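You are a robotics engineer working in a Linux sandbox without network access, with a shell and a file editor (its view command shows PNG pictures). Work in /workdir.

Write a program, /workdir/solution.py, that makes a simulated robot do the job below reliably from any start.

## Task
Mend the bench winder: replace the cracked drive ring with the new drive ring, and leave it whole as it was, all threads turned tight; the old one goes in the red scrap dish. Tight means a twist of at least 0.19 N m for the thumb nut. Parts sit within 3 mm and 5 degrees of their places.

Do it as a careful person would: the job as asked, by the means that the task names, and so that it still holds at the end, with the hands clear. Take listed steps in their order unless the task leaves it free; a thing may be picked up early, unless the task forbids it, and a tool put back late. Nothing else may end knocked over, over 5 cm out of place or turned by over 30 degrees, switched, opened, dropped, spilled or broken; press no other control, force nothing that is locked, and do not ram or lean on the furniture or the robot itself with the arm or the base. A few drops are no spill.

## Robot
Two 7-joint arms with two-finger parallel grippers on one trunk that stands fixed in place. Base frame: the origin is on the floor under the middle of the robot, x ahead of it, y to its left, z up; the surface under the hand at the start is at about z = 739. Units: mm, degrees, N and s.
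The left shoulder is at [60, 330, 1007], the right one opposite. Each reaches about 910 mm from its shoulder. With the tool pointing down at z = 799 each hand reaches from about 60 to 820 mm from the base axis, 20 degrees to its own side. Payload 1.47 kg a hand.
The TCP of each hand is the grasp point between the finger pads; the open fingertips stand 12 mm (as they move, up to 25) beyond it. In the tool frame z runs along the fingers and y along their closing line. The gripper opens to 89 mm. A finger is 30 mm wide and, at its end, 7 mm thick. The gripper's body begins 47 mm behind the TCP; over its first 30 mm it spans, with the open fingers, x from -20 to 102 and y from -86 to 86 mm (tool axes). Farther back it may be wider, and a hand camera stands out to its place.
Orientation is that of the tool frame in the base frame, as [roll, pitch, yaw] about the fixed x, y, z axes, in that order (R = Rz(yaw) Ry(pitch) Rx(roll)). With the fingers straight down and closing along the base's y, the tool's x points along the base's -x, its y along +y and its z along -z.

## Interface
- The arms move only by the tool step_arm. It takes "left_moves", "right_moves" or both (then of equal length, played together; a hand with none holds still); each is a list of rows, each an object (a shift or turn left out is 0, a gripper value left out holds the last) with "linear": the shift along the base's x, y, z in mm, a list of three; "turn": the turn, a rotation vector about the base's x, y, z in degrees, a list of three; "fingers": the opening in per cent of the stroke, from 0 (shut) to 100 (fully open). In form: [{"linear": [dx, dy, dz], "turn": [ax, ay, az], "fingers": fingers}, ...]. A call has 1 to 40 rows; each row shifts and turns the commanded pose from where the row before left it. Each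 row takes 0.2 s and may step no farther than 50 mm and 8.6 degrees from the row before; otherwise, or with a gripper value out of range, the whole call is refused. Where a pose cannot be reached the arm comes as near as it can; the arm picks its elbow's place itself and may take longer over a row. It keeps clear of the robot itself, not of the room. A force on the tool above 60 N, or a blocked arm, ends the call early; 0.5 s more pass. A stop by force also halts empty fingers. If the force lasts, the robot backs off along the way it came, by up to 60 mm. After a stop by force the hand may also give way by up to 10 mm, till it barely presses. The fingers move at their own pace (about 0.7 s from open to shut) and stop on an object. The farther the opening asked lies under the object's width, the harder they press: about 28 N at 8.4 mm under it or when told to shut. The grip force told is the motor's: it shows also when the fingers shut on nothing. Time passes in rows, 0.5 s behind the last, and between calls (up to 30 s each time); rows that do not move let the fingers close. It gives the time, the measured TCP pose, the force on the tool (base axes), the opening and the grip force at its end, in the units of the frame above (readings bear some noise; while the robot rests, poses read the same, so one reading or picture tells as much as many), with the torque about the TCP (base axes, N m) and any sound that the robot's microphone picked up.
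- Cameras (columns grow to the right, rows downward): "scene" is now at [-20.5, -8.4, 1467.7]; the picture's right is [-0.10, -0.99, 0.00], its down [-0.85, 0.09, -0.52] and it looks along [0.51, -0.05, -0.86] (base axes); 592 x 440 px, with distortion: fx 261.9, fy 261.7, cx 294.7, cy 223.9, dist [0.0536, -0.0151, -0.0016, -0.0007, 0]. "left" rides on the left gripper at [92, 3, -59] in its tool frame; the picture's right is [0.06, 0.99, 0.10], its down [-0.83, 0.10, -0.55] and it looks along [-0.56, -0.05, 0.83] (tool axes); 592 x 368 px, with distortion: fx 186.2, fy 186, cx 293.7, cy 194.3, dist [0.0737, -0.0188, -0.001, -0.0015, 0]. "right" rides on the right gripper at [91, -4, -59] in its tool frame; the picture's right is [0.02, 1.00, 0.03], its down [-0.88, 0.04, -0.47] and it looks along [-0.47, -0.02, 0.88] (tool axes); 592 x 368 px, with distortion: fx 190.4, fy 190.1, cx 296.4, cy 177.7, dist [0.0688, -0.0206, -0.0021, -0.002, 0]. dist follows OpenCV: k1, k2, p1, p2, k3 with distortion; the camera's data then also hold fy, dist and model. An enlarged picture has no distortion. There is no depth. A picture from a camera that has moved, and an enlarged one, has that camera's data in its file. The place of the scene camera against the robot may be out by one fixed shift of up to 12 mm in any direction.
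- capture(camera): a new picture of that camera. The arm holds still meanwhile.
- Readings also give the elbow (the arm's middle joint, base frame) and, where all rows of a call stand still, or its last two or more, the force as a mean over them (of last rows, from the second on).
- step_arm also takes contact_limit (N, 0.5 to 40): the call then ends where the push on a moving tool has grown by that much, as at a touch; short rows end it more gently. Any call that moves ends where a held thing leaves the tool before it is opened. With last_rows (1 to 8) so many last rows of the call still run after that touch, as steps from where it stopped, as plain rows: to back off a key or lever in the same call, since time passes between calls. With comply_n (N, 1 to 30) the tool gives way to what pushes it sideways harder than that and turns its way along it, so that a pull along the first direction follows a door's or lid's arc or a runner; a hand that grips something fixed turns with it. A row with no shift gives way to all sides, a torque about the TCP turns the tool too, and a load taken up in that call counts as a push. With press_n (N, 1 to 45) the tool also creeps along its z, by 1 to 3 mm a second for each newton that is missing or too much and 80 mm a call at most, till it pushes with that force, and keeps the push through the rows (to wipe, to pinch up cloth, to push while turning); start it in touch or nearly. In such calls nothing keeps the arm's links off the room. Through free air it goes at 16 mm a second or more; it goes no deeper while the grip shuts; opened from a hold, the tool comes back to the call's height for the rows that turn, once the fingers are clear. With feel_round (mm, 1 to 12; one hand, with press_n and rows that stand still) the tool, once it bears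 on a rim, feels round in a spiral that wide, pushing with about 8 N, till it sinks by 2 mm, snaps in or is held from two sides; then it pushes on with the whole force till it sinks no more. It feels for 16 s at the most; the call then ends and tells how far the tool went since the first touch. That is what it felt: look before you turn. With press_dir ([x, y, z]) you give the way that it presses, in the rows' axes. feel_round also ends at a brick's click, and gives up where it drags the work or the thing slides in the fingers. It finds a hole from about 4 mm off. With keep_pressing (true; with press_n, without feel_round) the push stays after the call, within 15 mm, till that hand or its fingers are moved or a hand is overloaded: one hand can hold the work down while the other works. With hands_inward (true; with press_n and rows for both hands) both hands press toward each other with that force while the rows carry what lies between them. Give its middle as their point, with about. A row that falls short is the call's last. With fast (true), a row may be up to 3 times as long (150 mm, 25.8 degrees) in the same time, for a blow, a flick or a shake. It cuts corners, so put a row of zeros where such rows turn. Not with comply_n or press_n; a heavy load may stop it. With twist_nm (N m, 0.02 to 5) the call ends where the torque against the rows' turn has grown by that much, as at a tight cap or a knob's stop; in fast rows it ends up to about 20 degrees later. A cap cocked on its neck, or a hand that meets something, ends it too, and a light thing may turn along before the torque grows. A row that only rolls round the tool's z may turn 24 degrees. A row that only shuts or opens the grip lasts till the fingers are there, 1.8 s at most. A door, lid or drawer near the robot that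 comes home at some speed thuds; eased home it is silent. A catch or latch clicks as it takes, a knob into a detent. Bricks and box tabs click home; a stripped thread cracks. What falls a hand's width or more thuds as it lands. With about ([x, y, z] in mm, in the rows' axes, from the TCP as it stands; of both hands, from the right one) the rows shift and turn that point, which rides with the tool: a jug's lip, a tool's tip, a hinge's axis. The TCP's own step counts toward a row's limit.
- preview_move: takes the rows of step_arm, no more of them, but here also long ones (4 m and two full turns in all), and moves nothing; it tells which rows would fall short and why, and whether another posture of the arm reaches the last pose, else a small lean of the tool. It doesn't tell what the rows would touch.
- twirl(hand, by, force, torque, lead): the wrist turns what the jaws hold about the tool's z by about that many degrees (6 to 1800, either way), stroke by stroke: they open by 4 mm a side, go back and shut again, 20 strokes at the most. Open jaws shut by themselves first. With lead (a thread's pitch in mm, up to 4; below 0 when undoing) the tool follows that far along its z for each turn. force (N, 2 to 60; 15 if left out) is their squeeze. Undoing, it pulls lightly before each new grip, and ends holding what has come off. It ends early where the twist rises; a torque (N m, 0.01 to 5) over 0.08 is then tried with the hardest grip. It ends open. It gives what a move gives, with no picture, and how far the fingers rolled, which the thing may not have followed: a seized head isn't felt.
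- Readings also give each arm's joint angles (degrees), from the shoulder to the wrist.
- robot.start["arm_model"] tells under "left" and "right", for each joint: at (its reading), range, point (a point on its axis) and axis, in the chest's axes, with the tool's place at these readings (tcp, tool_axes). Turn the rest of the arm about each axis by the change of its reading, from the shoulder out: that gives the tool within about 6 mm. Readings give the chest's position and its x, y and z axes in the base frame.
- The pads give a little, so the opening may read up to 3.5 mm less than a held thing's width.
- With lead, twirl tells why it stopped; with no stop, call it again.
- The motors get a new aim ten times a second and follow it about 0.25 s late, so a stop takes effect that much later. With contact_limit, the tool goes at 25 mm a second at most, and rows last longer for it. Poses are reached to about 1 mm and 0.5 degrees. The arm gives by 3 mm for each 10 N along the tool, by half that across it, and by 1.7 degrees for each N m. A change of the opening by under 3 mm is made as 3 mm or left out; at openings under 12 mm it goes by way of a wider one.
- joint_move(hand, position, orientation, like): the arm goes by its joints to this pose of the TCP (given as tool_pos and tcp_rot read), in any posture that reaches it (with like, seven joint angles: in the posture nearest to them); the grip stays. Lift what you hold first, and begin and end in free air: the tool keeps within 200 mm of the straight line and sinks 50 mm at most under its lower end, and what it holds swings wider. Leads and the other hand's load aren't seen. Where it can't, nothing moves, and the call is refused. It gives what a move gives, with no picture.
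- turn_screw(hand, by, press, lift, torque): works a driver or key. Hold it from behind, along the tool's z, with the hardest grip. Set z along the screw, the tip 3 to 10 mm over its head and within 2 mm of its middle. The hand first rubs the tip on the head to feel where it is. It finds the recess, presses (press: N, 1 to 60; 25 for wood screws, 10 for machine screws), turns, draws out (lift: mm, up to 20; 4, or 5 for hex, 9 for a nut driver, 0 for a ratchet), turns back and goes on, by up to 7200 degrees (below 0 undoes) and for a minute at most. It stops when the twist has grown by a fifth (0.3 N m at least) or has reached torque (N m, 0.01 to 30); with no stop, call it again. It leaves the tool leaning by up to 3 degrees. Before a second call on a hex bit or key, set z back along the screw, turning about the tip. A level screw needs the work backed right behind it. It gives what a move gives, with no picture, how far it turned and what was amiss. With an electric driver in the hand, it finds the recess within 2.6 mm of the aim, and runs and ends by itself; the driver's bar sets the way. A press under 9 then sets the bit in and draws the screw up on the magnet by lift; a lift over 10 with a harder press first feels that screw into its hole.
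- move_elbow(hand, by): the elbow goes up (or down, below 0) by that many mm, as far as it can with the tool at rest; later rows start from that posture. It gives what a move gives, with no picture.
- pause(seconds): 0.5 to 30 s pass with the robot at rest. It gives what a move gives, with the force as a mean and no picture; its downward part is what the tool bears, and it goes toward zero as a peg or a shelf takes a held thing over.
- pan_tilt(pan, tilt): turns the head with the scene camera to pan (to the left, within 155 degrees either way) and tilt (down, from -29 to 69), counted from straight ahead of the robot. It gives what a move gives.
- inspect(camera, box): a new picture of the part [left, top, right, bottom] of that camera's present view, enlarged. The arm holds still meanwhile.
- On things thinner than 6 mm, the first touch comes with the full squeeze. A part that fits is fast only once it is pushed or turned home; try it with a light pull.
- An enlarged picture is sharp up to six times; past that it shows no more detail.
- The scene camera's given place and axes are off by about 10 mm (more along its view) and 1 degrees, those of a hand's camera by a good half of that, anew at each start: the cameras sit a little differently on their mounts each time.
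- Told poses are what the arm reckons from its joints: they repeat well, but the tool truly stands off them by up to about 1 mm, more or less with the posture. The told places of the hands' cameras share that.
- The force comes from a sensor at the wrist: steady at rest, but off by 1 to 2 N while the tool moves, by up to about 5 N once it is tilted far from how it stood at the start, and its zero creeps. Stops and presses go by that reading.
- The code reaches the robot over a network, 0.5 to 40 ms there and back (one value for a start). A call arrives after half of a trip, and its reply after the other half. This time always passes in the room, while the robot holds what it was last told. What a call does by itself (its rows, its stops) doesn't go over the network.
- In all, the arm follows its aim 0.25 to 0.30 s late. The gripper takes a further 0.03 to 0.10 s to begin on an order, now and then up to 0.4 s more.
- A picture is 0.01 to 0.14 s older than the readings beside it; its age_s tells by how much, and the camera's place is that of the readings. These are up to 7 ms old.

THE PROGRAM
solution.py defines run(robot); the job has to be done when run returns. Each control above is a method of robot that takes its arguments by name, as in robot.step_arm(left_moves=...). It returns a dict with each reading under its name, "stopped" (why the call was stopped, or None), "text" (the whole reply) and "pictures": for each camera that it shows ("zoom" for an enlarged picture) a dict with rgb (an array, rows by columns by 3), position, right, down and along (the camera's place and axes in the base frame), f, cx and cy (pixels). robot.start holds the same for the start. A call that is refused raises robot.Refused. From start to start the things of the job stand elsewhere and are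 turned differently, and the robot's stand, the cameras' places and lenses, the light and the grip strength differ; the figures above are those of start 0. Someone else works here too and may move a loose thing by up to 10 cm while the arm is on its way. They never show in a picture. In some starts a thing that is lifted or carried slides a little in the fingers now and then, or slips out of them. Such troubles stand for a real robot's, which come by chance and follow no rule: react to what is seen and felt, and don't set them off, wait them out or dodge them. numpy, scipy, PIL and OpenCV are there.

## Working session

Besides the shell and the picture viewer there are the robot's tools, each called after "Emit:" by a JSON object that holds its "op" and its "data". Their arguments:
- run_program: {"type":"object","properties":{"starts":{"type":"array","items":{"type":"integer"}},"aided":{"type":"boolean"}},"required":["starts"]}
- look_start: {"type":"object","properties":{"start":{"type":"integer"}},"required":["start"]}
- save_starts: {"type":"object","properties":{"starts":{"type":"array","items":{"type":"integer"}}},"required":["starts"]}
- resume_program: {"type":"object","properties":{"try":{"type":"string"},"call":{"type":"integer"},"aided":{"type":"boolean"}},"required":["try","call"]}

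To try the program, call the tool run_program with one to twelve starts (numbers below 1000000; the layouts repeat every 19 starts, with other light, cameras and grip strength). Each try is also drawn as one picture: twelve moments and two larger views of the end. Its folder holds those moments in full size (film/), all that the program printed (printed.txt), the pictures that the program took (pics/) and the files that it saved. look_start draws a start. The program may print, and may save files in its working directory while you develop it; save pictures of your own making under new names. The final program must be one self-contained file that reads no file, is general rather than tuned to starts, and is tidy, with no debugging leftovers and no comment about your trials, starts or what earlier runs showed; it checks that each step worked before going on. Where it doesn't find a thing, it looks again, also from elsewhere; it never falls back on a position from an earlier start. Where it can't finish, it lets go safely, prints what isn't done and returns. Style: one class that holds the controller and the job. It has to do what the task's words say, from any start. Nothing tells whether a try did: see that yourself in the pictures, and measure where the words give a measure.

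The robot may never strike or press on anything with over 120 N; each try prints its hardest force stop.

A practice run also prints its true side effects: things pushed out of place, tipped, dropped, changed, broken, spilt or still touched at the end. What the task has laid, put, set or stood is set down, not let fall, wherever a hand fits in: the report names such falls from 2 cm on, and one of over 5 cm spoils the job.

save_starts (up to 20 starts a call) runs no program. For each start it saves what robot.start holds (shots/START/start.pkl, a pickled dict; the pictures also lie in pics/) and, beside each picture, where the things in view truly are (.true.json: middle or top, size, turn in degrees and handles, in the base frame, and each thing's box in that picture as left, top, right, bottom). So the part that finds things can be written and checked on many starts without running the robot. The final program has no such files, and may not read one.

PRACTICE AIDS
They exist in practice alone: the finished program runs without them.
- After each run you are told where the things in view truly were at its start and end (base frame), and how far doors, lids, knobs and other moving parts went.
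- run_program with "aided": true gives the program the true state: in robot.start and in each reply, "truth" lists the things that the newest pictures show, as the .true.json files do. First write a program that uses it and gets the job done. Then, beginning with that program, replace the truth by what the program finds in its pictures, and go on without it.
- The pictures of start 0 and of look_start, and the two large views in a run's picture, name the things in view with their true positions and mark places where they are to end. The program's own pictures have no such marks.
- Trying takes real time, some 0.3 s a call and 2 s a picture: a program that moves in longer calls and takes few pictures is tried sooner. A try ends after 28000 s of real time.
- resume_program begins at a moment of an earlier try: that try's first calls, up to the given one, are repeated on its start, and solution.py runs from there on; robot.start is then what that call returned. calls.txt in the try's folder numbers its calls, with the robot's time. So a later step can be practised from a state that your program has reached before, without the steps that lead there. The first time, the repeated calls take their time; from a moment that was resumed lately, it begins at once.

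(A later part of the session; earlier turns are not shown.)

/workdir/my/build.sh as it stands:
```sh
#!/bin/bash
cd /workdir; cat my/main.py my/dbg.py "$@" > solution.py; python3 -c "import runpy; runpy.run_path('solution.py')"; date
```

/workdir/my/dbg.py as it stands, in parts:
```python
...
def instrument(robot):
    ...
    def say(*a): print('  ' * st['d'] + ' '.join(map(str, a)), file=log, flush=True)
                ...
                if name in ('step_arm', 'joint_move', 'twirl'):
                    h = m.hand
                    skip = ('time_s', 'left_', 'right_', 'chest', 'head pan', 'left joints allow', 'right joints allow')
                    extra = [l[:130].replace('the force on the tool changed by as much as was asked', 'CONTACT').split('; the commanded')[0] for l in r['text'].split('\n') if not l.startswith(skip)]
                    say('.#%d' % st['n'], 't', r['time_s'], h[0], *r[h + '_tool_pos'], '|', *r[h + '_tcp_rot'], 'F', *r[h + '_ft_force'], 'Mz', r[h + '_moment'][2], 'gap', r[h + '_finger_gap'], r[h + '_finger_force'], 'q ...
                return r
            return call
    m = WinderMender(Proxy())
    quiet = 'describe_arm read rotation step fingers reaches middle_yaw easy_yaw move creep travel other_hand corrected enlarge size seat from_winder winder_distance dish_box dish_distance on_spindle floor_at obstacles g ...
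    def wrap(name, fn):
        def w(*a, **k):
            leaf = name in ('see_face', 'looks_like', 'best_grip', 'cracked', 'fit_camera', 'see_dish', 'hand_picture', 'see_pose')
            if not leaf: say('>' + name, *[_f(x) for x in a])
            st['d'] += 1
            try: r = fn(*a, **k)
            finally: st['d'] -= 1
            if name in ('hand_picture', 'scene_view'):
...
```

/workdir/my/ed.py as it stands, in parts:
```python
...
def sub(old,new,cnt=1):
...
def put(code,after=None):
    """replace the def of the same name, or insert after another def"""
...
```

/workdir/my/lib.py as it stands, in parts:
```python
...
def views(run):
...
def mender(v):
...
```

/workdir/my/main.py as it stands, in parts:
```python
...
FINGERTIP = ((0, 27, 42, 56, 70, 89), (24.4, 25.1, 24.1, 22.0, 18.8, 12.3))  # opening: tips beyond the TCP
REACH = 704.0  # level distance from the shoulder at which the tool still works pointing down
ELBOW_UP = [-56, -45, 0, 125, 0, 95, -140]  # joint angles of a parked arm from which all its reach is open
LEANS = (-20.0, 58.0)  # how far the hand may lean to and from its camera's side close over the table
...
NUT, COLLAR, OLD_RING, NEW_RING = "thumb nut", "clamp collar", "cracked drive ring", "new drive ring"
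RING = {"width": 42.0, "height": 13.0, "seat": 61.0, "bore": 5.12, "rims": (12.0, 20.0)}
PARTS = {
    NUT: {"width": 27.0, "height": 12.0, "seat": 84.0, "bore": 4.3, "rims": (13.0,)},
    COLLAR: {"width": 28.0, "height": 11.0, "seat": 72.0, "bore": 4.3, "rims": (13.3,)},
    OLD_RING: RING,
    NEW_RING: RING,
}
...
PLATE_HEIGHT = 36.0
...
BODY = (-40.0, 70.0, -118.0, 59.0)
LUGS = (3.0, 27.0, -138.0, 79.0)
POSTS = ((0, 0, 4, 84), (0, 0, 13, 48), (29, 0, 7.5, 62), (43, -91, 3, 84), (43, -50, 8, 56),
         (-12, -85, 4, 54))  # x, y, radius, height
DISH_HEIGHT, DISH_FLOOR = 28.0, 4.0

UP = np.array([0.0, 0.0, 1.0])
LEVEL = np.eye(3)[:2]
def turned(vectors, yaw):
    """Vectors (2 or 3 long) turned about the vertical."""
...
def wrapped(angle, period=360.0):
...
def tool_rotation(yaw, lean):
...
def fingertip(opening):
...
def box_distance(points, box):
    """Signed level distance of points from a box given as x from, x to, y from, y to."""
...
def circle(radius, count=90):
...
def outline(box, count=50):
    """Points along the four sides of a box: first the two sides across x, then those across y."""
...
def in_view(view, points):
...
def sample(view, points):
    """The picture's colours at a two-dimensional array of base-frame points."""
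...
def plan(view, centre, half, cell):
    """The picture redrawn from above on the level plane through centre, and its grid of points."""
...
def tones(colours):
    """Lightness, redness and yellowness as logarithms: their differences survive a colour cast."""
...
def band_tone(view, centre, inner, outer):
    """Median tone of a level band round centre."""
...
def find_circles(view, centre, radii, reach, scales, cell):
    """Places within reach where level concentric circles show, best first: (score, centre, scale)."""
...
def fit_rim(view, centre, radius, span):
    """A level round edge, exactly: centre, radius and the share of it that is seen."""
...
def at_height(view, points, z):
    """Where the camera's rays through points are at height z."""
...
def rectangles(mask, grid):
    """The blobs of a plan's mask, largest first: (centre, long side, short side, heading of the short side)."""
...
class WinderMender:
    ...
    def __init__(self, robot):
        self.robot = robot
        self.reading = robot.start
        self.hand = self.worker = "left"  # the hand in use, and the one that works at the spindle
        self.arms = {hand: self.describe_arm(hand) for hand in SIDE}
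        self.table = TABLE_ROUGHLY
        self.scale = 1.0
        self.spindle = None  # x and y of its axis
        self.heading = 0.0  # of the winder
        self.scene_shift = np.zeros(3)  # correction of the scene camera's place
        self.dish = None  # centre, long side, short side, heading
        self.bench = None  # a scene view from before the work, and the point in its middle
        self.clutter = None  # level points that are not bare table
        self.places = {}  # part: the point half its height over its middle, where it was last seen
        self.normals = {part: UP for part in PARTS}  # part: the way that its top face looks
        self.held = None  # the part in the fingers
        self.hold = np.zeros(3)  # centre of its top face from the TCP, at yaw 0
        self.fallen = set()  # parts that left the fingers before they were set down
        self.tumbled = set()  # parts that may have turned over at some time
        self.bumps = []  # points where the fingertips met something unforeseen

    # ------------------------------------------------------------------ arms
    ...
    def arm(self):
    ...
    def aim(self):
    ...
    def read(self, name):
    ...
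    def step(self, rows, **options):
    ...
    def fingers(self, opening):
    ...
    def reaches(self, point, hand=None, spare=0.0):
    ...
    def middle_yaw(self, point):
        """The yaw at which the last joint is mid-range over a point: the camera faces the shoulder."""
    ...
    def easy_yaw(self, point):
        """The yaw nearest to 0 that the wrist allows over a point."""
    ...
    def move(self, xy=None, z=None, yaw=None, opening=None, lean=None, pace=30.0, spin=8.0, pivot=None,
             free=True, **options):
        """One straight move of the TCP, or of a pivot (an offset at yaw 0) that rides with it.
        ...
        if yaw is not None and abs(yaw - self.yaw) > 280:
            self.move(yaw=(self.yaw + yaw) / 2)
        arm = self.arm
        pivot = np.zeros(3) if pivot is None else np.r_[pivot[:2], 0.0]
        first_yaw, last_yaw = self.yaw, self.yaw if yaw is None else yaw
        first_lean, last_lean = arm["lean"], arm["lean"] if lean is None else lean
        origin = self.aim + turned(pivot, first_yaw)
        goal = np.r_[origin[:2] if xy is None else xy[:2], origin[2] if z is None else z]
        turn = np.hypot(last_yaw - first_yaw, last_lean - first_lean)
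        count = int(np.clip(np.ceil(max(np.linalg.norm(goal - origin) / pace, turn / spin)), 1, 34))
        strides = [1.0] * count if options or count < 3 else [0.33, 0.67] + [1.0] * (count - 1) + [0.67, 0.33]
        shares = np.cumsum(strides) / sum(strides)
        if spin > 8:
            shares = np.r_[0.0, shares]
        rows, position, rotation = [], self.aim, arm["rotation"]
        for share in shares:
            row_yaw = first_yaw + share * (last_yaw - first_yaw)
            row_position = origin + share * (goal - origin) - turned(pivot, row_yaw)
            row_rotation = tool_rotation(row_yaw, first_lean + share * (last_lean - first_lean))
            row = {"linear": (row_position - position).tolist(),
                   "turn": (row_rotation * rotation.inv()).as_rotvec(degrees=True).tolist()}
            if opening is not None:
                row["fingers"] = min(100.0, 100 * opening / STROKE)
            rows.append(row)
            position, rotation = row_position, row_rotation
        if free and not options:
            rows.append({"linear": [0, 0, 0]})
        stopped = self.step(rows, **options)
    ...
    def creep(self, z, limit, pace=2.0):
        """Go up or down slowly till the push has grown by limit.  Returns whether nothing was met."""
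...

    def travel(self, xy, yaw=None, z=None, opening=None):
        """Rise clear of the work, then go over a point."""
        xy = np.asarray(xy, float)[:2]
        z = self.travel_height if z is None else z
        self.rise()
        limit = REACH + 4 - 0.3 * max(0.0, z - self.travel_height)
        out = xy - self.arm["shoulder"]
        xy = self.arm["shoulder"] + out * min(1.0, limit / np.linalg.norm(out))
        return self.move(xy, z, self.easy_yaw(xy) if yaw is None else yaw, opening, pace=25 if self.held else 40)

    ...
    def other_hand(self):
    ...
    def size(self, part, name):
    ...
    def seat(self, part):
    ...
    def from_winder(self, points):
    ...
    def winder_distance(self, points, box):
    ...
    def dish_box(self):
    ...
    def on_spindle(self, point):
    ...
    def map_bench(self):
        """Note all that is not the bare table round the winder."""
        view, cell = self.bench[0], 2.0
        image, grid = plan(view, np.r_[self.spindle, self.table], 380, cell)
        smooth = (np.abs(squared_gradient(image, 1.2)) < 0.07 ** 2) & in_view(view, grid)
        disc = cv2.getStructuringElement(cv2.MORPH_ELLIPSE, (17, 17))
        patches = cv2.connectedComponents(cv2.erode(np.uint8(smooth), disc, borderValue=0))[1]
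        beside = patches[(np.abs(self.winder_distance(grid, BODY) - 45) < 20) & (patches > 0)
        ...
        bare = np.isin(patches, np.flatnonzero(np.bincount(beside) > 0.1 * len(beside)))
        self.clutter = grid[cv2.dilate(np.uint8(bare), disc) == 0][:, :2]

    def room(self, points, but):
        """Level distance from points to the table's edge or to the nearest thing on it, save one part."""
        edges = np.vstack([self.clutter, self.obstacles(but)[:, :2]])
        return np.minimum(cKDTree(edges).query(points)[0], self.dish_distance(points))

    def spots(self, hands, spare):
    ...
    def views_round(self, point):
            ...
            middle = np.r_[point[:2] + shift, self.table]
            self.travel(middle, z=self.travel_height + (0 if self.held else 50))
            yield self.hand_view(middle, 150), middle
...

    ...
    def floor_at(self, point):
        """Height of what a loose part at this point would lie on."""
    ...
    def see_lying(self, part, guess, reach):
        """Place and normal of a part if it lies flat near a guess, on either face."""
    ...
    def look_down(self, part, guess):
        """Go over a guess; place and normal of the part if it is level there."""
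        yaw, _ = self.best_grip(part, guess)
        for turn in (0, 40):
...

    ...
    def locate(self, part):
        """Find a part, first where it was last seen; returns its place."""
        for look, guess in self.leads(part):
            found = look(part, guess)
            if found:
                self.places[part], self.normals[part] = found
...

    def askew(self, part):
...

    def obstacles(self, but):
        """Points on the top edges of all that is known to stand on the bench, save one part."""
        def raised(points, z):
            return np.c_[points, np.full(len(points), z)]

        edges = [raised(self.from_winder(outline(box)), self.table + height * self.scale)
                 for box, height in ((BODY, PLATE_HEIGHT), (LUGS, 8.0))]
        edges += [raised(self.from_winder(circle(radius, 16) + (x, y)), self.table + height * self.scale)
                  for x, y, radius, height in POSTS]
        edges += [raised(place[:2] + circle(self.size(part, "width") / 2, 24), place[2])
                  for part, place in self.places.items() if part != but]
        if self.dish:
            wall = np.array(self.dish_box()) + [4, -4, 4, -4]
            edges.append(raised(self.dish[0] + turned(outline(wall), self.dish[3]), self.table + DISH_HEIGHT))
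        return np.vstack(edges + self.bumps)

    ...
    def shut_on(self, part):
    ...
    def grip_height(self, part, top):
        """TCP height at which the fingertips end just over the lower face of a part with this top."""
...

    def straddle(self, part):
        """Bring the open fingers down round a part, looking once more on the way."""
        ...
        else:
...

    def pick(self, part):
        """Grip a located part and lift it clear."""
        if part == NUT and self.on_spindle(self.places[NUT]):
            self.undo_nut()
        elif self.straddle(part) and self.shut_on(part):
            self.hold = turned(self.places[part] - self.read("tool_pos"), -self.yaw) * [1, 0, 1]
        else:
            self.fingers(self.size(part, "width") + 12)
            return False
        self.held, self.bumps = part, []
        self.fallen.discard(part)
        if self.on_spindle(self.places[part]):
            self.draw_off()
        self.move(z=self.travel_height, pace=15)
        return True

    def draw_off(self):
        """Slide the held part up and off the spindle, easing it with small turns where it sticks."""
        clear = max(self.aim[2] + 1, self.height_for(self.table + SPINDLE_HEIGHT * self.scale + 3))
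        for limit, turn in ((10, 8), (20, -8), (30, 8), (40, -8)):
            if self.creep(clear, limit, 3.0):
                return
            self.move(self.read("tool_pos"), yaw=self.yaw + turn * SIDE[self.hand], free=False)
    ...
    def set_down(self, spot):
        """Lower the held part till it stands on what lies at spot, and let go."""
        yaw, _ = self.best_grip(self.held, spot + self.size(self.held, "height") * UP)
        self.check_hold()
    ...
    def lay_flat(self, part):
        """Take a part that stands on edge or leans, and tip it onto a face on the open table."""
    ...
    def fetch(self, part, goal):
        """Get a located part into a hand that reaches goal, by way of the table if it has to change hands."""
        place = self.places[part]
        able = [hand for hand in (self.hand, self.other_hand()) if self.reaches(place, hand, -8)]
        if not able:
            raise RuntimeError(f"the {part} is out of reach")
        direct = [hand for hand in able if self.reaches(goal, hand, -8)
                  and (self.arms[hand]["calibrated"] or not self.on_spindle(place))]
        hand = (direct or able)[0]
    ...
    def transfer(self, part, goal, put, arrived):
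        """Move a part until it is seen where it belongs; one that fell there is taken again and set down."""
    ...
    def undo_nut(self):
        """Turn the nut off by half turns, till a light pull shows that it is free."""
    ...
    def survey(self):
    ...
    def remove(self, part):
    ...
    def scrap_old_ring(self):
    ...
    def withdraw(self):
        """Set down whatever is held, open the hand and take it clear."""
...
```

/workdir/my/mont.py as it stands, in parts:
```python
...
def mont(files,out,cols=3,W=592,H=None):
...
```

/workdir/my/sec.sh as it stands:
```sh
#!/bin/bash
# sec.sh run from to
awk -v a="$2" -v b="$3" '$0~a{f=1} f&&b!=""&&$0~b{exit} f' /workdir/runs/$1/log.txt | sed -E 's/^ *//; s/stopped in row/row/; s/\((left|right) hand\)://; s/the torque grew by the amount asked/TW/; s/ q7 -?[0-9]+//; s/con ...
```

```bash
cd /workdir && cat > my/e2.py <<'E'
from ed import *
sub('''REACH = 704.0  # level distance from the shoulder at which the tool still works pointing down
''','''# The hand's outline from a height over its fingertips on: extent to the camera's side, to the other, past the pads.
HAND = np.array([(0, 15, 15, 8), (16, 15, 15, 15), (40, 18, 18, 42), (66, 104, 22, 42)])
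REACH = 704.0  # level distance from the shoulder at which the tool still works pointing down
STRETCH = 84.0  # how much farther it gets when tilted outward by 20 degrees
''')
sub('''LUGS = (3.0, 27.0, -138.0, 79.0)
POSTS = ((0, 0, 4, 84), (0, 0, 13, 48), (29, 0, 7.5, 62), (43, -91, 3, 84), (43, -50, 8, 56),
         (-12, -85, 4, 54))  # x, y, radius, height
''','''LUGS, LUG_HEIGHT = (3.0, 27.0, -138.0, 79.0), 4.0
POSTS = ((0, 0, 4, 84), (0, 0, 13, 48), (29, 0, 7.5, 62), (43, -91, 3, 84), (43, -50, 8, 56),
         (-12, -85, 4, 54), (15, 69, 5, 7), (15, -128, 5, 7))  # x, y, radius, height
''')
sub('''        self.bumps = []  # points where the fingertips met something unforeseen
''','''        self.missed = []  # yaw and shift of the grips that failed since a part was last moved
''')
put('''
    def reach_tilt(self, point):
        """The outward tilt, as a rotation vector, that the tool needs at a point beyond its plain reach."""
        x, y = point[:2] - self.arm["shoulder"]
        excess = np.hypot(x, y) - REACH + 0.3 * max(0.0, point[2] - 870)
        return 20 * np.clip(excess / STRETCH, 0, 1) * np.array([y, -x, 0]) / np.hypot(x, y)
''',after='reaches')
sub('''        turn = np.hypot(last_yaw - first_yaw, last_lean - first_lean)
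''','''        first_tilt, last_tilt = self.reach_tilt(origin), self.reach_tilt(goal)
        turn = np.hypot(last_yaw - first_yaw, last_lean - first_lean) + np.linalg.norm(last_tilt - first_tilt)
''')
sub('''            row_rotation = tool_rotation(row_yaw, first_lean + share * (last_lean - first_lean))
''','''            row_rotation = (Rotation.from_rotvec(first_tilt + share * (last_tilt - first_tilt), degrees=True)
                            * tool_rotation(row_yaw, first_lean + share * (last_lean - first_lean)))
''')
sub('''        limit = REACH + 4 - 0.3 * max(0.0, z - self.travel_height)
        out = xy - self.arm["shoulder"]
        xy = self.arm["shoulder"] + out * min(1.0, limit / np.linalg.norm(out))
''','''        out = xy - self.arm["shoulder"]
        xy = self.arm["shoulder"] + out * min(1.0, (REACH + stretch) / np.linalg.norm(out))
''')
sub('''    def travel(self, xy, yaw=None, z=None, opening=None):
        """Rise clear of the work, then go over a point."""''','''    def travel(self, xy, yaw=None, z=None, opening=None, stretch=STRETCH):
        """Rise clear of the work, then go over a point, but no farther than stretch beyond the plain reach."""''')
sub('''self.travel(middle, z=self.travel_height + (0 if self.held else 50))''','''self.travel(middle, z=self.travel_height + (0 if self.held else 50), stretch=-20)''')
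put('''
    def obstacles(self, but):
        """For each thing known to stand on the bench, save one part, points on its top edge."""
        edges = [(self.from_winder(outline(box, 80)), self.table + height * self.scale)
                 for box, height in ((BODY, PLATE_HEIGHT), (LUGS, LUG_HEIGHT))]
        edges += [(self.from_winder(circle(radius, 16) + (x, y)), self.table + height * self.scale)
                  for x, y, radius, height in POSTS]
        edges += [(place[:2] + circle(self.size(part, "width") / 2, 24), place[2])
                  for part, place in self.places.items() if part != but]
        if self.dish:
            wall = np.array(self.dish_box()) + [4, -4, 4, -4]
            edges.append((self.dish[0] + turned(outline(wall), self.dish[3]), self.table + DISH_HEIGHT))
        return [np.c_[points, np.full(len(points), z)] for points, z in edges]
''')
put('''
    def best_grip(self, part, top, opening=None, shifts=(0,), liked=0.0, turns=range(-112, 113, 4)):
        """The grip that leaves most room round a part at top: yaw, shift along the fingers' width, and that room."""
        half = (self.size(part, "width") + 12 if opening is None else opening) / 2
        tips = top[2] - (self.size(part, "height") - 2 if half else 0)
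        middle = self.middle_yaw(top)
        yaws = middle + wrapped(liked + np.array(turns) - middle)
        yaws, shifts = yaws[np.abs(yaws - middle) < 157], np.array(shifts)[:, None]
        behind = top[0] - HAND[-1, 1] * np.cos(np.radians(yaws)) - self.spindle[0]
        merit = -0.02 * np.abs(wrapped(yaws - liked)) - 0.1 * np.maximum(behind - 130, 0) - 1.1 * np.abs(shifts)
        least = np.full(merit.shape, np.inf)
        for edge in self.obstacles(part):
            if edge[0, 2] > tips and np.linalg.norm(edge[:, :2] - top[:2], axis=1).max() > 8:
                _, back, front, side = HAND[np.searchsorted(HAND[:, 0], edge[0, 2] - tips) - 1]
                local = np.array([turned(edge - top, -yaw) for yaw in yaws]) - shifts[..., None, None] * [1, 0, 0]
                room = box_distance(local, (-back, front, -half - side, half + side)).min(2)
                low = edge[0, 2] < top[2] - 5
                merit = merit + (0.2 if low else 1) * (0.5 * np.minimum(room, 10) + 3 * np.minimum(room, 3))
                least = least if low else np.minimum(least, room)
        for yaw, shift in self.missed:
            merit = merit - 8 * np.exp(-(wrapped(yaws - yaw) / 14) ** 2 - ((shifts - shift) / 2.5) ** 2)
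        i, j = np.unravel_index(merit.argmax(), merit.shape)
        return yaws[j], shifts[i, 0], least[i, j]
''')
sub('''edges = np.vstack([self.clutter, self.obstacles(but)[:, :2]])''','''edges = np.vstack([self.clutter] + [edge[:, :2] for edge in self.obstacles(but)])''')
sub('''        yaw, _ = self.best_grip(part, guess)''','''        yaw = self.best_grip(part, guess)[0]''')
sub('''        yaw, _ = self.best_grip(self.held, spot + self.size(self.held, "height") * UP)''','''        yaw = self.best_grip(self.held, spot + self.size(self.held, "height") * UP)[0]''')
put('''
    def plan_grip(self, part):
        """Yaw, shift, room and opening for taking a located part; the fingers open less where it is tight."""
        top, (x, y, _) = self.places[part], self.normals[part]
        shifts = (0,) if self.on_spindle(top) else range(-10, 11, 2)
        yaws = (np.degrees(np.arctan2(-y, -x)), (0, 180)) if self.askew(part) else ()
        for opening in self.size(part, "width") + np.array([12, 6]):
            yaw, shift, room = self.best_grip(part, top, opening, shifts, *yaws)
            if room > 1.5 or self.on_spindle(top):
                break
        return yaw, shift, room, opening
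''',after='let_go')
put('''
    def straddle(self, part, yaw, shift, opening):
        """Bring the open fingers down round a part, looking once more on the way."""
        top = self.places[part]
        aside = turned([shift, 0, 0], yaw) + 20 * np.cross(np.radians(self.reach_tilt(top)), UP)
        self.travel(top + aside, yaw, opening=opening)
        if not self.on_spindle(top):
            if not self.creep(top[2] + 38, 5.0, 5.0):
                return False
            if not self.askew(part):
                found = self.see_lying(part, top, 8)
                if found:
                    top = self.places[part] = found[0]
                elif not self.missed:
                    return False
        if np.linalg.norm((top + aside - self.aim)[:2]) > 0.5 and not self.move(top + aside, contact_limit=6.0):
            return False
        if not self.creep(self.grip_height(part, top[2]), 5.0, 4.0):
            self.move(z=self.aim[2] + 0.7, free=False)
        return self.aim[2] - fingertip(opening) < top[2] - 4
''')
put('''
    def drag_clear(self, part):
        """Draw a part out of a tight place, with the shut fingertips pressed on its top face."""
        top = self.places[part]
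        edges = np.vstack([edge for edge in self.obstacles(part) if edge[0, 2] > self.floor_at(top) + 1])
        paths = top[:2] + np.array([6, 12, 18])[:, None, None] * circle(1.0, 36)
        merit = cKDTree(edges[:, :2]).query(paths)[0].sum(0) - [abs(self.floor_at(end) - self.floor_at(top))
                                                                for end in paths[-1]]
        yaw, shift, _ = self.best_grip(part, top, 0, range(-8, 9, 2))
        self.travel(top + turned([shift, 0, 0], yaw), yaw, opening=0)
        self.fingers(0)
        if not self.creep(top[2] + fingertip(0) - 4, 3.0, 4.0) and self.aim[2] < top[2] + fingertip(0) + 12:
            self.move(self.aim[:2] + paths[-1, merit.argmax()] - top[:2], pace=2, free=False, press_n=4)
            self.places[part] = np.r_[paths[-1, merit.argmax()], top[2]]
            self.missed = []
''',after='straddle')
put('''
    def pick(self, part):
        """Grip a located part and lift it clear.  Where that fails for lack of room, draw the part into the open."""
        top = self.places[part]
        yaw, shift, room, opening = self.plan_grip(part)
        if part == NUT and self.on_spindle(top):
            self.undo_nut()
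        elif self.straddle(part, yaw, shift, opening) and self.shut_on(part):
            self.hold = turned(self.places[part] - self.read("tool_pos"), -self.yaw) * [1, 0, 1]
        else:
            self.fingers(opening)
            self.missed.append((yaw, shift))
            if not self.on_spindle(top) and (room < 0 or len(self.missed) > 2):
                self.drag_clear(part)
            return False
        self.held, self.missed = part, []
        self.fallen.discard(part)
        if self.on_spindle(top):
            self.draw_off()
        self.move(z=self.travel_height, pace=15)
        return True
''')
sub('''        able = [hand for hand in (self.hand, self.other_hand()) if self.reaches(place, hand, -8)]
        if not able:
            raise RuntimeError(f"the {part} is out of reach")
        direct = [hand for hand in able if self.reaches(goal, hand, -8)
''','''        hands = (self.hand, self.other_hand())
        able = [hand for spare in (-8, -STRETCH) for hand in hands if self.reaches(place, hand, spare)]
        if not able:
            raise RuntimeError(f"the {part} is out of reach")
        direct = [hand for hand in hands if self.reaches(place, hand, -8) and self.reaches(goal, hand, -8)
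''')
sub('''        self.clutter = grid[cv2.dilate(np.uint8(bare), disc) == 0][:, :2]
''','''        self.clutter = grid[cv2.dilate(np.uint8(bare), disc) == 0][:, :2]

    def walled_off(self, point):
        """Whether a point lies deep in what stands behind the winder."""
        covered = cKDTree(self.clutter).query(point[:2] + circle(40, 24))[0] < 3
        return point[0] > self.spindle[0] + 100 and covered.all()
''')
sub('''            found = look(part, guess)
''','''            found = not self.walled_off(guess) and look(part, guess)
''')
E
cd my && python3 e2.py && cat > expD.py <<'E'

def script(m):
    m.survey()
    rng = np.random.default_rng(int(m.spindle[0] * 100) + SEED)
    m.remove(NUT); m.remove(COLLAR)
    def local(p): return (turned(np.array(p[:2]) - m.spindle, -m.heading) / m.scale).round().astype(int).tolist()
    for k in range(TRIALS):
        if k == TRIALS // 2: m.scrap_old_ring()
        part = (NUT, COLLAR)[k % 2] if k < TRIALS // 2 else NEW_RING
        m.say('TRIAL', k)
        ok = False
        for _ in range(4):
            try:
                m.locate(part)
                if m.askew(part): m.lay_flat(part); continue
                if not m.fetch(part, m.spindle): continue
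                at = m.from_winder(rng.uniform([-45, -50], [35, 65]) if rng.random() < 0.6 else rng.uniform(-12, 12, 2))
                way = (at - m.aim[:2]) / np.linalg.norm(at - m.aim[:2]) * rng.choice([-1, 0, 1])
                m.travel(at - 25 * way, m.easy_yaw(at))
                m.step([{'linear': [*(15 * way), 0]}, {'linear': [*(15 * way), 0], 'fingers': (m.size(part, 'width') + 4) / .888}, {'linear': [*(15 * way), 0]}, {'linear': [0, 0, 0]}])
                m.arm['aim'] = m.aim + np.r_[45 * way, 0]
                m.move()
            except InterruptedError: ok = True; break
        if not ok: print(k, 'no pick'); break
        m.robot.capture(camera=m.hand); t = m.st['new'].get(part); t0 = m.reading['time_s']; m.say('DROPPED', k)
        res = 'ok'
        try: m.transfer(part, lambda: m.spindle, m.put_on_table, lambda top: m.winder_distance(top, BODY) > 0 and m.normals[part][2] > 0.995 and part not in m.fallen)
        except RuntimeError as e: res = str(e)
        e = m.st['T'][part]
        print(k, part[-6:], t and (local(t['centre']), round(t['centre'][2] - m.table), t['tilt']), '%ds' % (m.reading['time_s'] - t0), res, e['tilt'])
        if res != 'ok': break
    m.withdraw()
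SEED, TRIALS = 0, 8
E
./build.sh my/expD.py
```

```text
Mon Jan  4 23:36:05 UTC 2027
```

Emit:
{"op": "run_program", "data": {"starts": [15,1,9,18], "aided": true}}

```text
start 15: the program ran to its end; ended at 953 s after 483 calls; force stops 0; side effects: none; picture: runs/021_start15/film.png
truly, at the start (base frame, mm): new drive ring middle [720.0, 201.0, 741.0], turned -160.0 degrees; clamp collar middle [695.0, 53.0, 796.0], turned -87.0 degrees; thumb nut middle [695.0, 53.0, 807.0], turned -87.0 degrees; cracked drive ring middle [695.0, 53.0, 785.0], turned -87.0 degrees; red scrap dish top [669.0, -214.0, 739.0], turned -92.0 degrees; scrap dish middle [669.0, -214.0, 749.0], turned -92.0 degrees; bust section middle [614.0, -372.0, 754.0], turned -93.0 degrees
truly, at the end (base frame, mm): new drive ring middle [720.0, 201.0, 741.0], turned -160.0 degrees; clamp collar middle [612.0, 311.0, 740.0], turned -24.0 degrees; thumb nut middle [802.0, 41.0, 740.0], turned -130.0 degrees; cracked drive ring middle [694.0, 54.0, 785.0], turned -85.0 degrees; red scrap dish top [669.0, -214.0, 739.0], turned -92.0 degrees
0 mb nut ([30, 27], 47, 90) 316s ok 0
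1 collar ([18, -30], 47, 130) 220s ok 0
2 mb nut None 105s the thumb nut was not found 180

start 1: the program ran to its end; ended at 681 s after 391 calls; force stops 0; side effects: bw collar on the floor; picture: runs/021_start1/film.png
truly, at the start (base frame, mm): new drive ring middle [499.0, 251.0, 744.0], turned 43.0 degrees; clamp collar middle [503.0, 124.0, 803.0], turned -91.0 degrees; thumb nut middle [503.0, 124.0, 814.0], turned -91.0 degrees; cracked drive ring middle [503.0, 124.0, 791.0], turned -91.0 degrees; red scrap dish top [454.0, -91.0, 742.0], turned -100.0 degrees; scrap dish middle [454.0, -91.0, 753.0], turned -100.0 degrees; leaflet middle [722.0, 87.0, 881.0], turned -84.0 degrees; bust section middle [508.0, -304.0, 757.0], turned -105.0 degrees
truly, at the end (base frame, mm): new drive ring middle [499.0, 251.0, 744.0], turned 43.0 degrees; thumb nut middle [434.0, 219.0, 744.0], turned 173.0 degrees; cracked drive ring middle [503.0, 124.0, 791.0], turned -91.0 degrees; red scrap dish top [454.0, -91.0, 742.0], turned -100.0 degrees; hip section middle [400.0, -403.0, 762.0], turned -54.0 degrees; cast iron foot middle [499.0, -569.0, 753.0], turned -96.0 degrees
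0 mb nut ([6, -45], 41, 0) 42s ok 0
1 collar ([57, 42], 40, 0) 53s ok 0
2 mb nut ([-113, -49], 6, 0) 35s ok 0
3 collar ([-802, 578], -726, 90) 194s the clamp collar was not found 90

start 9: the program crashed; ended at 340 s after 196 calls; force stops 0; side effects: bw nut is still touched; picture: runs/021_start9/film.png
truly, at the start (base frame, mm): new drive ring middle [364.0, 333.0, 754.0], turned -141.0 degrees; clamp collar middle [353.0, 90.0, 816.0], turned -89.0 degrees; thumb nut middle [353.0, 90.0, 828.0], turned -89.0 degrees; cracked drive ring middle [353.0, 90.0, 804.0], turned -89.0 degrees; red scrap dish top [320.0, -169.0, 751.0], turned -89.0 degrees; leaflet middle [610.0, 80.0, 873.0], turned -79.0 degrees; scrap dish middle [320.0, -169.0, 760.0], turned -89.0 degrees; waist section middle [479.0, -311.0, 770.0], turned -139.0 degrees; bust section middle [354.0, -343.0, 765.0], turned -121.0 degrees
truly, at the end (base frame, mm): new drive ring middle [364.0, 333.0, 754.0], turned -141.0 degrees; clamp collar middle [257.0, 105.0, 753.0], turned -89.0 degrees; thumb nut middle [335.0, 248.0, 798.0], turned -149.0 degrees; cracked drive ring middle [353.0, 90.0, 804.0], turned -89.0 degrees; red scrap dish top [320.0, -169.0, 751.0], turned -89.0 degrees; hip section middle [342.0, -525.0, 768.0], turned -104.0 degrees; leaflet middle [610.0, 80.0, 873.0], turned -79.0 degrees; shoulder section middle [418.0, -442.0, 775.0], turned -99.0 degrees; cast iron foot middle [479.0, -596.0, 763.0], turned -105.0 degrees; bust section middle [354.0, -343.0, 765.0], turned -121.0 degrees; scrap dish middle [320.0, -169.0, 760.0], turned -89.0 degrees
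Traceback (most recent call last):
  File "solution.py", line 1491, in run
    try: script(m)
         ~~~~~~^^^
  File "solution.py", line 1527, in script
    try: m.transfer(part, lambda: m.spindle, m.put_on_table, lambda top: m.winder_distance(top, BODY) > 0 and m.normals[part][2] > 0.995 and part not in m.fallen)
         ~~~~~~~~~~^^^^^^^^^^^^^^^^^^^^^^^^^^^^^^^^^^^^^^^^^^^^^^^^^^^^^^^^^^^^^^^^^^^^^^^^^^^^^^^^^^^^^^^^^^^^^^^^^^^^^^^^^^^^^^^^^^^^^^^^^^^^^^^^^^^^^^^^^^^^^^^
  File "solution.py", line 1467, in w
    try: r = fn(*a, **k)
             ~~^^^^^^^^^
  File "solution.py", line 1274, in transfer
    elif self.normals[part][2] < 0 and tries_left > 3 and self.stand_on_edge(part):
                                                          ~~~~~~~~~~~~~~~~~~^^^^^^
  File "solution.py", line 1467, in w
    try: r = fn(*a, **k)
             ~~^^^^^^^^^
  File "solution.py", line 1205, in stand_on_edge
    self.lean_and_lay(LEANS[1])
    ~~~~~~~~~~~~~~~~~^^^^^^^^^^
  File "solution.py", line 1467, in w
    try: r = fn(*a, **k)
             ~~^^^^^^^^^
  File "solution.py", line 1170, in lean_and_lay
    self.creep(self.table + 15, 3.0)
    ~~~~~~~~~~^^^^^^^^^^^^^^^^^^^^^^
  File "solution.py", line 450, in creep
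    return self.move(z=z, pace=pace, free=False, contact_limit=limit)
           ~~~~~~~~~^^^^^^^^^^^^^^^^^^^^^^^^^^^^^^^^^^^^^^^^^^^^^^^^^
  File "solution.py", line 424, in move
    stopped = self.step(rows, **options)
  File "solution.py", line 363, in step
    self.reading = self.robot.step_arm(**{self.hand + "_moves": rows}, **options)
                   ~~~~~~~~~~~~~~~~~~~^^^^^^^^^^^^^^^^^^^^^^^^^^^^^^^^^^^^^^^^^^^
  File "solution.py", line 1450, in call
    r = getattr(robot, name)(**k)
Refused: row 1 steps farther than a row can; nothing moved

start 18: the program ran to its end; ended at 1184 s after 693 calls; force stops 0; side effects: none; picture: runs/021_start18/film.png
truly, at the start (base frame, mm): new drive ring middle [455.0, 44.0, 755.0], turned 152.0 degrees; clamp collar middle [441.0, -69.0, 817.0], turned -97.0 degrees; thumb nut middle [441.0, -69.0, 829.0], turned -97.0 degrees; cracked drive ring middle [441.0, -69.0, 805.0], turned -97.0 degrees; red scrap dish top [374.0, -321.0, 752.0], turned -84.0 degrees; leaflet middle [634.0, -92.0, 888.0], turned -97.0 degrees; scrap dish middle [374.0, -321.0, 762.0], turned -84.0 degrees; bust section middle [314.0, -456.0, 768.0], turned -39.0 degrees; waist section middle [429.0, -485.0, 769.0], turned -145.0 degrees
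truly, at the end (base frame, mm): new drive ring middle [333.0, -95.0, 755.0], turned -2.0 degrees; clamp collar middle [526.0, -60.0, 763.0], turned 80.0 degrees; thumb nut middle [345.0, -24.0, 755.0], turned 74.0 degrees; cracked drive ring middle [374.0, -322.0, 759.0], turned -121.0 degrees; red scrap dish top [374.0, -321.0, 752.0], turned -84.0 degrees; hip section middle [300.0, -630.0, 772.0], turned -122.0 degrees; bust section middle [314.0, -456.0, 768.0], turned -39.0 degrees; shoulder section middle [424.0, -613.0, 777.0], turned -82.0 degrees; waist section middle [429.0, -485.0, 769.0], turned -145.0 degrees; cast iron foot middle [412.0, -746.0, 766.0], turned -107.0 degrees; scrap dish middle [374.0, -321.0, 762.0], turned -84.0 degrees
0 mb nut ([-22, 76], 7, 0) 191s ok 0
1 collar ([-11, -46], 44, 0) 46s ok 0
2 mb nut ([-135, -25], 7, 0) 37s ok 0
3 collar ([80, 19], 15, 90) 173s ok 90
4 e ring None 34s ok 180
5 e ring None 55s ok 180
6 e ring ([19, 35], 45, 0) 51s ok 0
7 e ring ([-2, -28], 52, 20) 88s ok 0
```

```bash
cd /workdir && tail -22 runs/021_start9/log.txt | sed -E 's/^ *//' | cut -c1-230 | grep -v "^.#" | tail -8; tail -5 runs/021_start9/log.txt | sed -E 's/^ *//' | cut -c1-330; echo; my/sec.sh 021_start18 "DROPPED 3" "TRIAL 4" 170 | grep -v "^.#\|^>see_lying\|best_grip\|walled\|askew\|room\|spots\|reach_tilt\|<see_face\|^<look_down" | head -60
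```

```text
<reach_tilt [-0. -0. 0.] 
>reach_tilt [321.48 252.53 817.06]
<reach_tilt [-0. -0. 0.] 
>reach_tilt [321.3 252.6 817.4]
<reach_tilt [-0. -0. 0.] 
>reach_tilt [321.3 252.6 761.87]
<reach_tilt [-0. -0. 0.] 
cpu 8.140589816999999
>reach_tilt [321.3 252.6 817.4]
<reach_tilt [-0. -0. 0.] 
>reach_tilt [321.3 252.6 761.87]
<reach_tilt [-0. -0. 0.] 
cpu 8.140589816999999

DROPPED 3
>transfer clamp collar fn fn fn
>locate clamp collar
>look_down clamp collar [492.95 -78.6 797.02]
>rise
pic 73
<see_lying None TRUE [526.0, -60.0] top 769.1 tilt 90
>rise
pic 74
<see_lying None TRUE [526.0, -60.0] top 769.1 tilt 90
>rise
pic 75
>candidates <view> clamp collar [492.95 -78.6 748. ]
<looks_like clamp collar [ 582.26 -237.29 759.48] False 
<looks_like clamp collar [ 603.06 -193.29 759.48] True 
<looks_like clamp collar [ 564.66 -291.69 759.48] True 
<looks_like clamp collar [ 615.06 -104.49 759.48] True 
<looks_like clamp collar [ 613.46 -114.09 759.48] True 
<looks_like clamp collar [496.3 -34.42 797.02] True 
<looks_like clamp collar [418.7 -24.82 797.02] True 
<looks_like clamp collar [ 402.7 -167.22 797.02] True 
<candidates ([ 603.06 -193.29 759.48],[496.3 -34.42 797.02]) 
>look_down clamp collar [496.3 -34.42 797.02]
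>rise
pic 76
<see_lying None TRUE [526.0, -60.0] top 769.1 tilt 90
>rise
pic 77
<see_lying None TRUE [526.0, -60.0] top 769.1 tilt 90
>changes clamp collar
>park
>rise
>scene_view [440.74 -77.42 739. ] 330
pic 78
<changes ([371.06 16.8 759.48],[ 137.43 -334.38 759.48]) 
>look_down clamp collar [371.06 16.8 759.48]
>rise
pic 79
<looks_like clamp collar [375.22 35.67 759.48] True 
<see_lying ([375.22 35.67 759.48],[0. 0. 1.]) TRUE [526.0, -60.0] top 769.1 tilt 90
<locate [375.22 35.67 759.48] 
>fetch clamp collar [440.62 -69.53]
>pick clamp collar
>plan_grip clamp collar
<plan_grip (0.000,0,-12.1,35.2) 
>straddle clamp collar 0.000 0 35.2
>rise
pic 80
<see_lying None TRUE [526.0, -60.0] top 769.1 tilt 90
<straddle False 
>drag_clear clamp collar
>rise
<pick False 
<fetch False 
>locate clamp collar
>look_down clamp collar [375.22 35.67 759.48]
>rise
pic 81
<see_lying None TRUE [526.0, -60.0] top 769.1 tilt 90
>rise
```

```bash
cd /workdir && sed -i "s/quiet = 'describe_arm/quiet = 'reach_tilt rise askew walled_off room spots looks_like describe_arm/" my/dbg.py && grep "^ *\.#" runs/021_start9/log.txt | tail -3 | sed -E 's/^ *//' | cut -c1-330; my/sec.sh 021_start18 "pic 81" "TRIAL 4" 170 | grep  "^pic\|<see_lying\|<changes\|<candi\|<look_all\|DISC\|<pick" | head -30; python3 my/lib.py 3 500 021_start18:75,78,79
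```

```text
.#193 t 332.9 l 321.1 252.4 775.9 | 179.9 20.2 -16.5 F -0.4 -0.4 0.3 Mz 0.0 gap 27.5 24.2 q7 3
.#194 t 334.9 l 321.5 252.6 817.5 | 179.9 20.1 -16.5 F -0.5 -0.2 -0.6 Mz -0.01 gap 27.5 24.9 q7 -14
.#195 t 339.5 l 321.3 252.6 817.4 | 179.7 -35.7 -16.3 F -0.3 -0.6 -0.4 Mz 0.07 gap 27.5 25.1 q7 78 left hand out of reach, approached as far as the arm can: row 10 (row 10: the arm would meet the robot's body; short by 0.0 mm and
pic 81
<see_lying None TRUE [526.0, -60.0] top 769.1 tilt 90
pic 82
<see_lying None TRUE [526.0, -60.0] top 769.1 tilt 90
pic 83
<candidates ([246.14 71.38 759.48],[413.1 -19.22 797.02]) 
pic 84
<see_lying None TRUE [526.0, -60.0] top 769.1 tilt 90
pic 85
<see_lying None TRUE [526.0, -60.0] top 769.1 tilt 90
pic 86
<see_lying None TRUE [526.0, -60.0] top 769.1 tilt 90
pic 87
<see_lying None TRUE [526.0, -60.0] top 769.1 tilt 90
pic 88
<changes ([445.46 18.29 759.48],[439.51 98.65 759.48],[ 137.43 -334.38 759.48]) 
pic 89
<see_lying None TRUE [526.0, -60.0] top 769.1 tilt 90
pic 90
<see_lying None TRUE [526.0, -60.0] top 769.1 tilt 90
pic 91
pic 92
pic 93
pic 94
DISC (0.682,[461.43 23.78 736.04],[-0.17 0.92 0.34]) cpu 7.1
<look_all_round None TRUE [526.0, -60.0] top 769.1 tilt 90
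pic 95
<see_lying None TRUE [526.0, -60.0] top 769.1 tilt 90
pic 96
<see_lying None TRUE [526.0, -60.0] top 769.1 tilt 90
```

View /workdir/my/a.png

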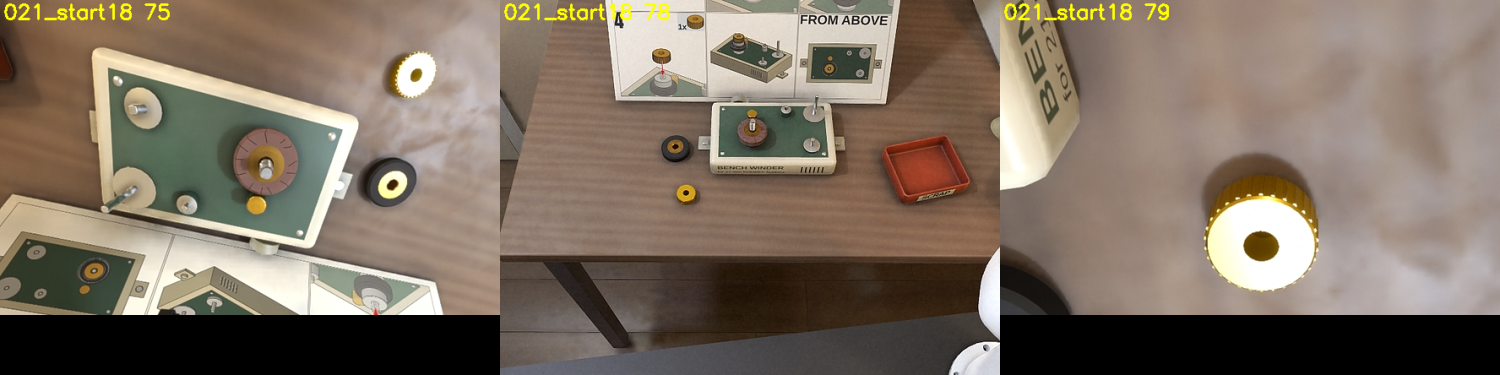

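```bash
cd /workdir/my && cat > t_id.py <<'E'
from lib import *
import os
from collections import defaultdict
R=defaultdict(list); Q=defaultdict(list); ims={}
def side_tone(view,centre,radius,height):
    way=view['position'][:2]-centre[:2]; way/=np.linalg.norm(way)
    arc=np.array([turned(way,a) for a in range(-50,51,5)])*radius@LEVEL
    return np.median(tones(sample(view,centre+arc-np.array([.3,.5,.7])[:,None,None]*height*UP)).reshape(-1,3),0)
for d in sorted(glob.glob('/workdir/runs/01[569]_*')+glob.glob('/workdir/runs/021_*')):
    run=os.path.basename(d); V=views(run)
    for i,v in enumerate(V):
        by=v['by']
        if not ('see_lying' in by): continue
        g=np.array(v['args'][0])
        for part in PARTS:
            t=v['T'].get(part)
            if not t or np.linalg.norm(np.array(t['centre'])-g)>20 or t['tilt'] not in (0,1,179,180): continue
            view=v['view']; s=v['scale']; bore,rim=PARTS[part]['bore'],PARTS[part]['rims'][0]
            c=find_circles(view,g,(bore,rim),18,s*np.array([.95,.975,1,1.025,1.05]),0.25)
            if not c: continue
            _,centre,sc=c[0]
            inner,outer=fit_rim(view,centre,bore*sc,1.0),fit_rim(view,centre,rim*sc,-1.0); so=outer[1]/rim
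            if PARTS[part] is RING:
                Q[part,t['tilt']>90].append((inner[1]/so,inner[2],so/s))
                if part==NEW_RING and run=='021_start18': ims[t['tilt']>90,v['tcp'][2]-g[2]<60]=top(view,outer[0],25)
            else:
                face,ground=(band_tone(view,centre,a*s,b*s) for a,b in ((7,10.5),(27,36))); whole=np.median(tones(view['rgb'][::8,::8]).reshape(-1,3),0)
                st=side_tone(view,outer[0],PARTS[part]['width']/2*s,PARTS[part]['height']*s); ref=min(ground[2],whole[2])
                R[part,g[2]-v['table']>30].append((face[2]-ref,st[2]-ref,max(face[2],st[2])-ref,face[2],st[2],max(face[2],st[2])))
for D in (R,Q):
  for k,r in sorted(D.items()): a=np.array(r); print(k,len(r),a.min(0),np.median(a,0),a.max(0))
mont([ims[k] for k in sorted(ims)],'/workdir/my/a.png',4,330)
E
python3 t_id.py
```

```text
('clamp collar', np.False_) 64 [-0.28 -0.02 -0.02 -0.05  0.21  0.21] [-0.17  0.1   0.1   0.06  0.37  0.37] [-0.04  0.26  0.26  0.28  0.57  0.57]
('clamp collar', np.True_) 4 [-0.09  0.    0.02 -0.01  0.05  0.07] [0.   0.04 0.05 0.03 0.07 0.08] [0.03 0.06 0.06 0.09 0.14 0.14]
('thumb nut', np.False_) 87 [-0.13  0.42  0.59  0.    0.71  0.86] [1.12 1.02 1.16 1.34 1.23 1.38] [2.72 2.39 2.72 2.93 2.65 2.93]
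('thumb nut', np.True_) 2 [1.61 1.06 1.61 1.76 1.14 1.76] [1.64 1.16 1.64 1.78 1.3  1.78] [1.67 1.27 1.67 1.79 1.45 1.79]
('cracked drive ring', False) 51 [5.06 0.34 0.85] [5.16 0.84 1.  ] [6.08 1.   1.1 ]
('new drive ring', False) 45 [5.09 0.93 0.98] [5.14 0.99 1.  ] [5.19 1.   1.01]
('new drive ring', True) 3 [5.15 0.98 0.99] [5.15 1.   0.99] [5.17 1.   0.99]
```

View /workdir/my/a.png

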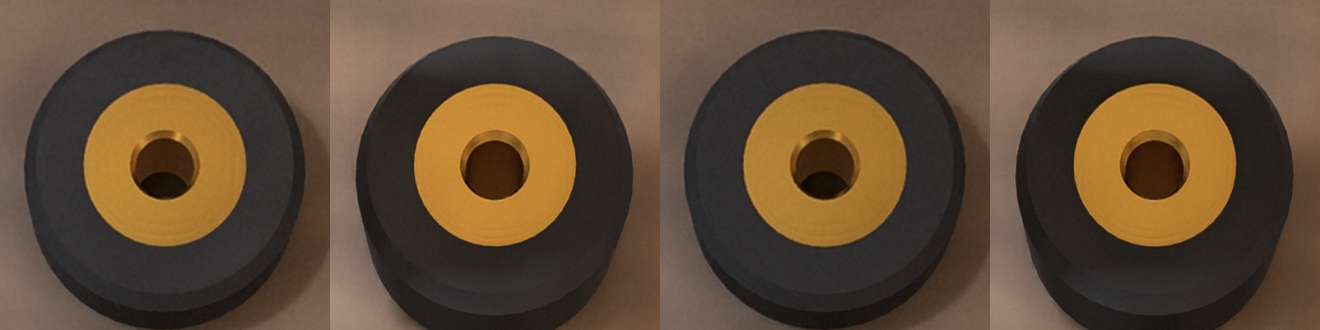

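```bash
cd /workdir/my && cat > t_reg.py <<'E'
from lib import *
import os
for d in sorted(glob.glob('/workdir/runs/015_*')+glob.glob('/workdir/runs/021_*')):
    run=os.path.basename(d); V=views(run); view=V[0]['view']; m=mender(V[-1])
    middle=np.array([520,40,739+36.]); image,grid=plan(view,middle,400,2.0); seen=in_view(view,grid)
    redness = tones(cv2.GaussianBlur(image, (0, 0), 1.0))[..., 1]
    green = cv2.morphologyEx(np.uint8(seen & (redness < np.median(redness[seen]) - .3)), cv2.MORPH_OPEN, np.ones((2, 2)))
    plates = sorted([r for r in rectangles(green, grid) if 125 < r[1] < 185 and 68 < r[2] < 112],key=lambda p:p[0][0])
    centre=plates[0][0]
    top_=np.r_[centre,739+84]; image, grid = plan(view, top_, 70, 1.0)
    y = cv2.GaussianBlur(tones(image)[..., 2], (0, 0), 7.0); guess = grid.reshape(-1, 3)[y.argmax()]
    for _, face, _ in find_circles(view, guess, (4.0, 13.2), 10, (0.93, 1.0, 1.07), 0.7)[:1]: guess = face
    nut=m.seat(NUT); s1=nut-at_height(view,guess,nut[2])
    pl=np.r_[m.from_winder([15.25,-29.75]),m.table+36*m.scale]; s2=pl-at_height(view,np.r_[centre,775],pl[2])
    ring=next(v['places'][NEW_RING] for v in V if NEW_RING in v['places'])
    b=V[1]['view'] if 'scene_view' in V[1]['by'] or 'try_winder'==V[1]['by'][0] else view
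    out=[]
    for s in (s1,s2):
        c=find_circles(dict(b,position=b['position']+s),ring,(4.6,12,20),25,[m.scale],0.7); out.append((c[0][1]-ring)[:2].round(1) if c else None)
    print(run,s1[:2],s2[:2],out)
E
python3 t_reg.py
```

```text
015_start0 [15.55  0.28] [13.59 -2.09] [array([0.5, 0.5]), array([-1.6, -2.3])]Traceback (most recent call last):
  File "/workdir/my/t_reg.py", line 9, in <module>
    centre=plates[0][0]
           ~~~~~~^^^
IndexError: list index out of range
```

```bash
cd /workdir/my && python3 - <<'E'
s=open('t_reg.py').read()
s=s.replace("    green = cv2","    for depth in (.3,.2,.42,.12):\n      green = cv2").replace("- .3)),","- depth)),").replace("    plates = sorted","      plates = sorted").replace("    centre=plates","      if plates: break\n    centre=plates").replace("print(run,","print(run,depth,np.round(plates[0][1:3])/m.scale,")
open('t_reg.py','w').write(s)
E
python3 t_reg.py | sed 's/array//g'
```

```text
015_start0 0.3 [149.96  84.6 ] [15.55  0.28] [13.59 -2.09] [([0.5, 0.5]), ([-1.6, -2.3])]
015_start1 0.2 [156.51  90.61] [-15.47   6.3 ] [-18.42   4.79] [([1.2, 1.2]), ([-2.3, -0.9])]
015_start10 0.3 [150.25  85.33] [-3.98 -5.71] [-7.04 -7.45] [([-1.7, -0.3]), ([-4.5, -1.7])]
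015_start2 0.3 [149.18  83.12] [29.03  5.85] [24.98  2.66] [([ 4.6, -3.8]), ([ 0.4, -7.3])]
015_start3 0.2 [157.51  88.85] [ 5.53 12.63] [ 4.96 12.06] [([-2. ,  4.3]), ([-2.7,  3.6])]
015_start4 0.3 [149.62  84.61] [ -6.9  -11.75] [-10.7  -14.89] [([2.6, 0.5]), ([-0.9, -2.3])]
015_start5 0.2 [155.31  87.91] [ 0.71 -4.72] [-2.33 -8.29] [([3.6, 4.3]), ([0.1, 0.8])]
015_start6 0.3 [150.1   82.75] [-2.26  0.1 ] [-4.19 -1.81] [([-1.6,  1.9]), ([-3.7, -0.2])]
015_start7 0.3 [157.13  87.96] [-17.03  -4.19] [-19.5  -5.8] [([ 4.6, 10.9]), ([2.5, 9.5])]
015_start8 0.2 [154.14  87.77] [13.07 -4.38] [11.24 -6.58] [([-0.2, -1.6]), ([-1.6, -3.7])]
021_start1 0.2 [157.1   89.92] [-14.95   6.63] [-18.16   5.11] [([0.5, 1.9]), ([-3. ,  0.5])]
021_start15 0.3 [149.84  84.08] [16.73 18.55] [13.75 16.13] [([-2.2, -1.5]), ([-5. , -4.3])]
021_start18 0.2 [151.51  86.3 ] [8.57 6.2 ] [5.19 3.12] [([-1.7, -3.8]), ([-5.2, -7.3])]
021_start9 0.2 [153.46  87.69] [ 1.5  -0.15] [-0.68 -2.57] [([ 1.7, -0.4]), ([-0.4, -2.5])]
```

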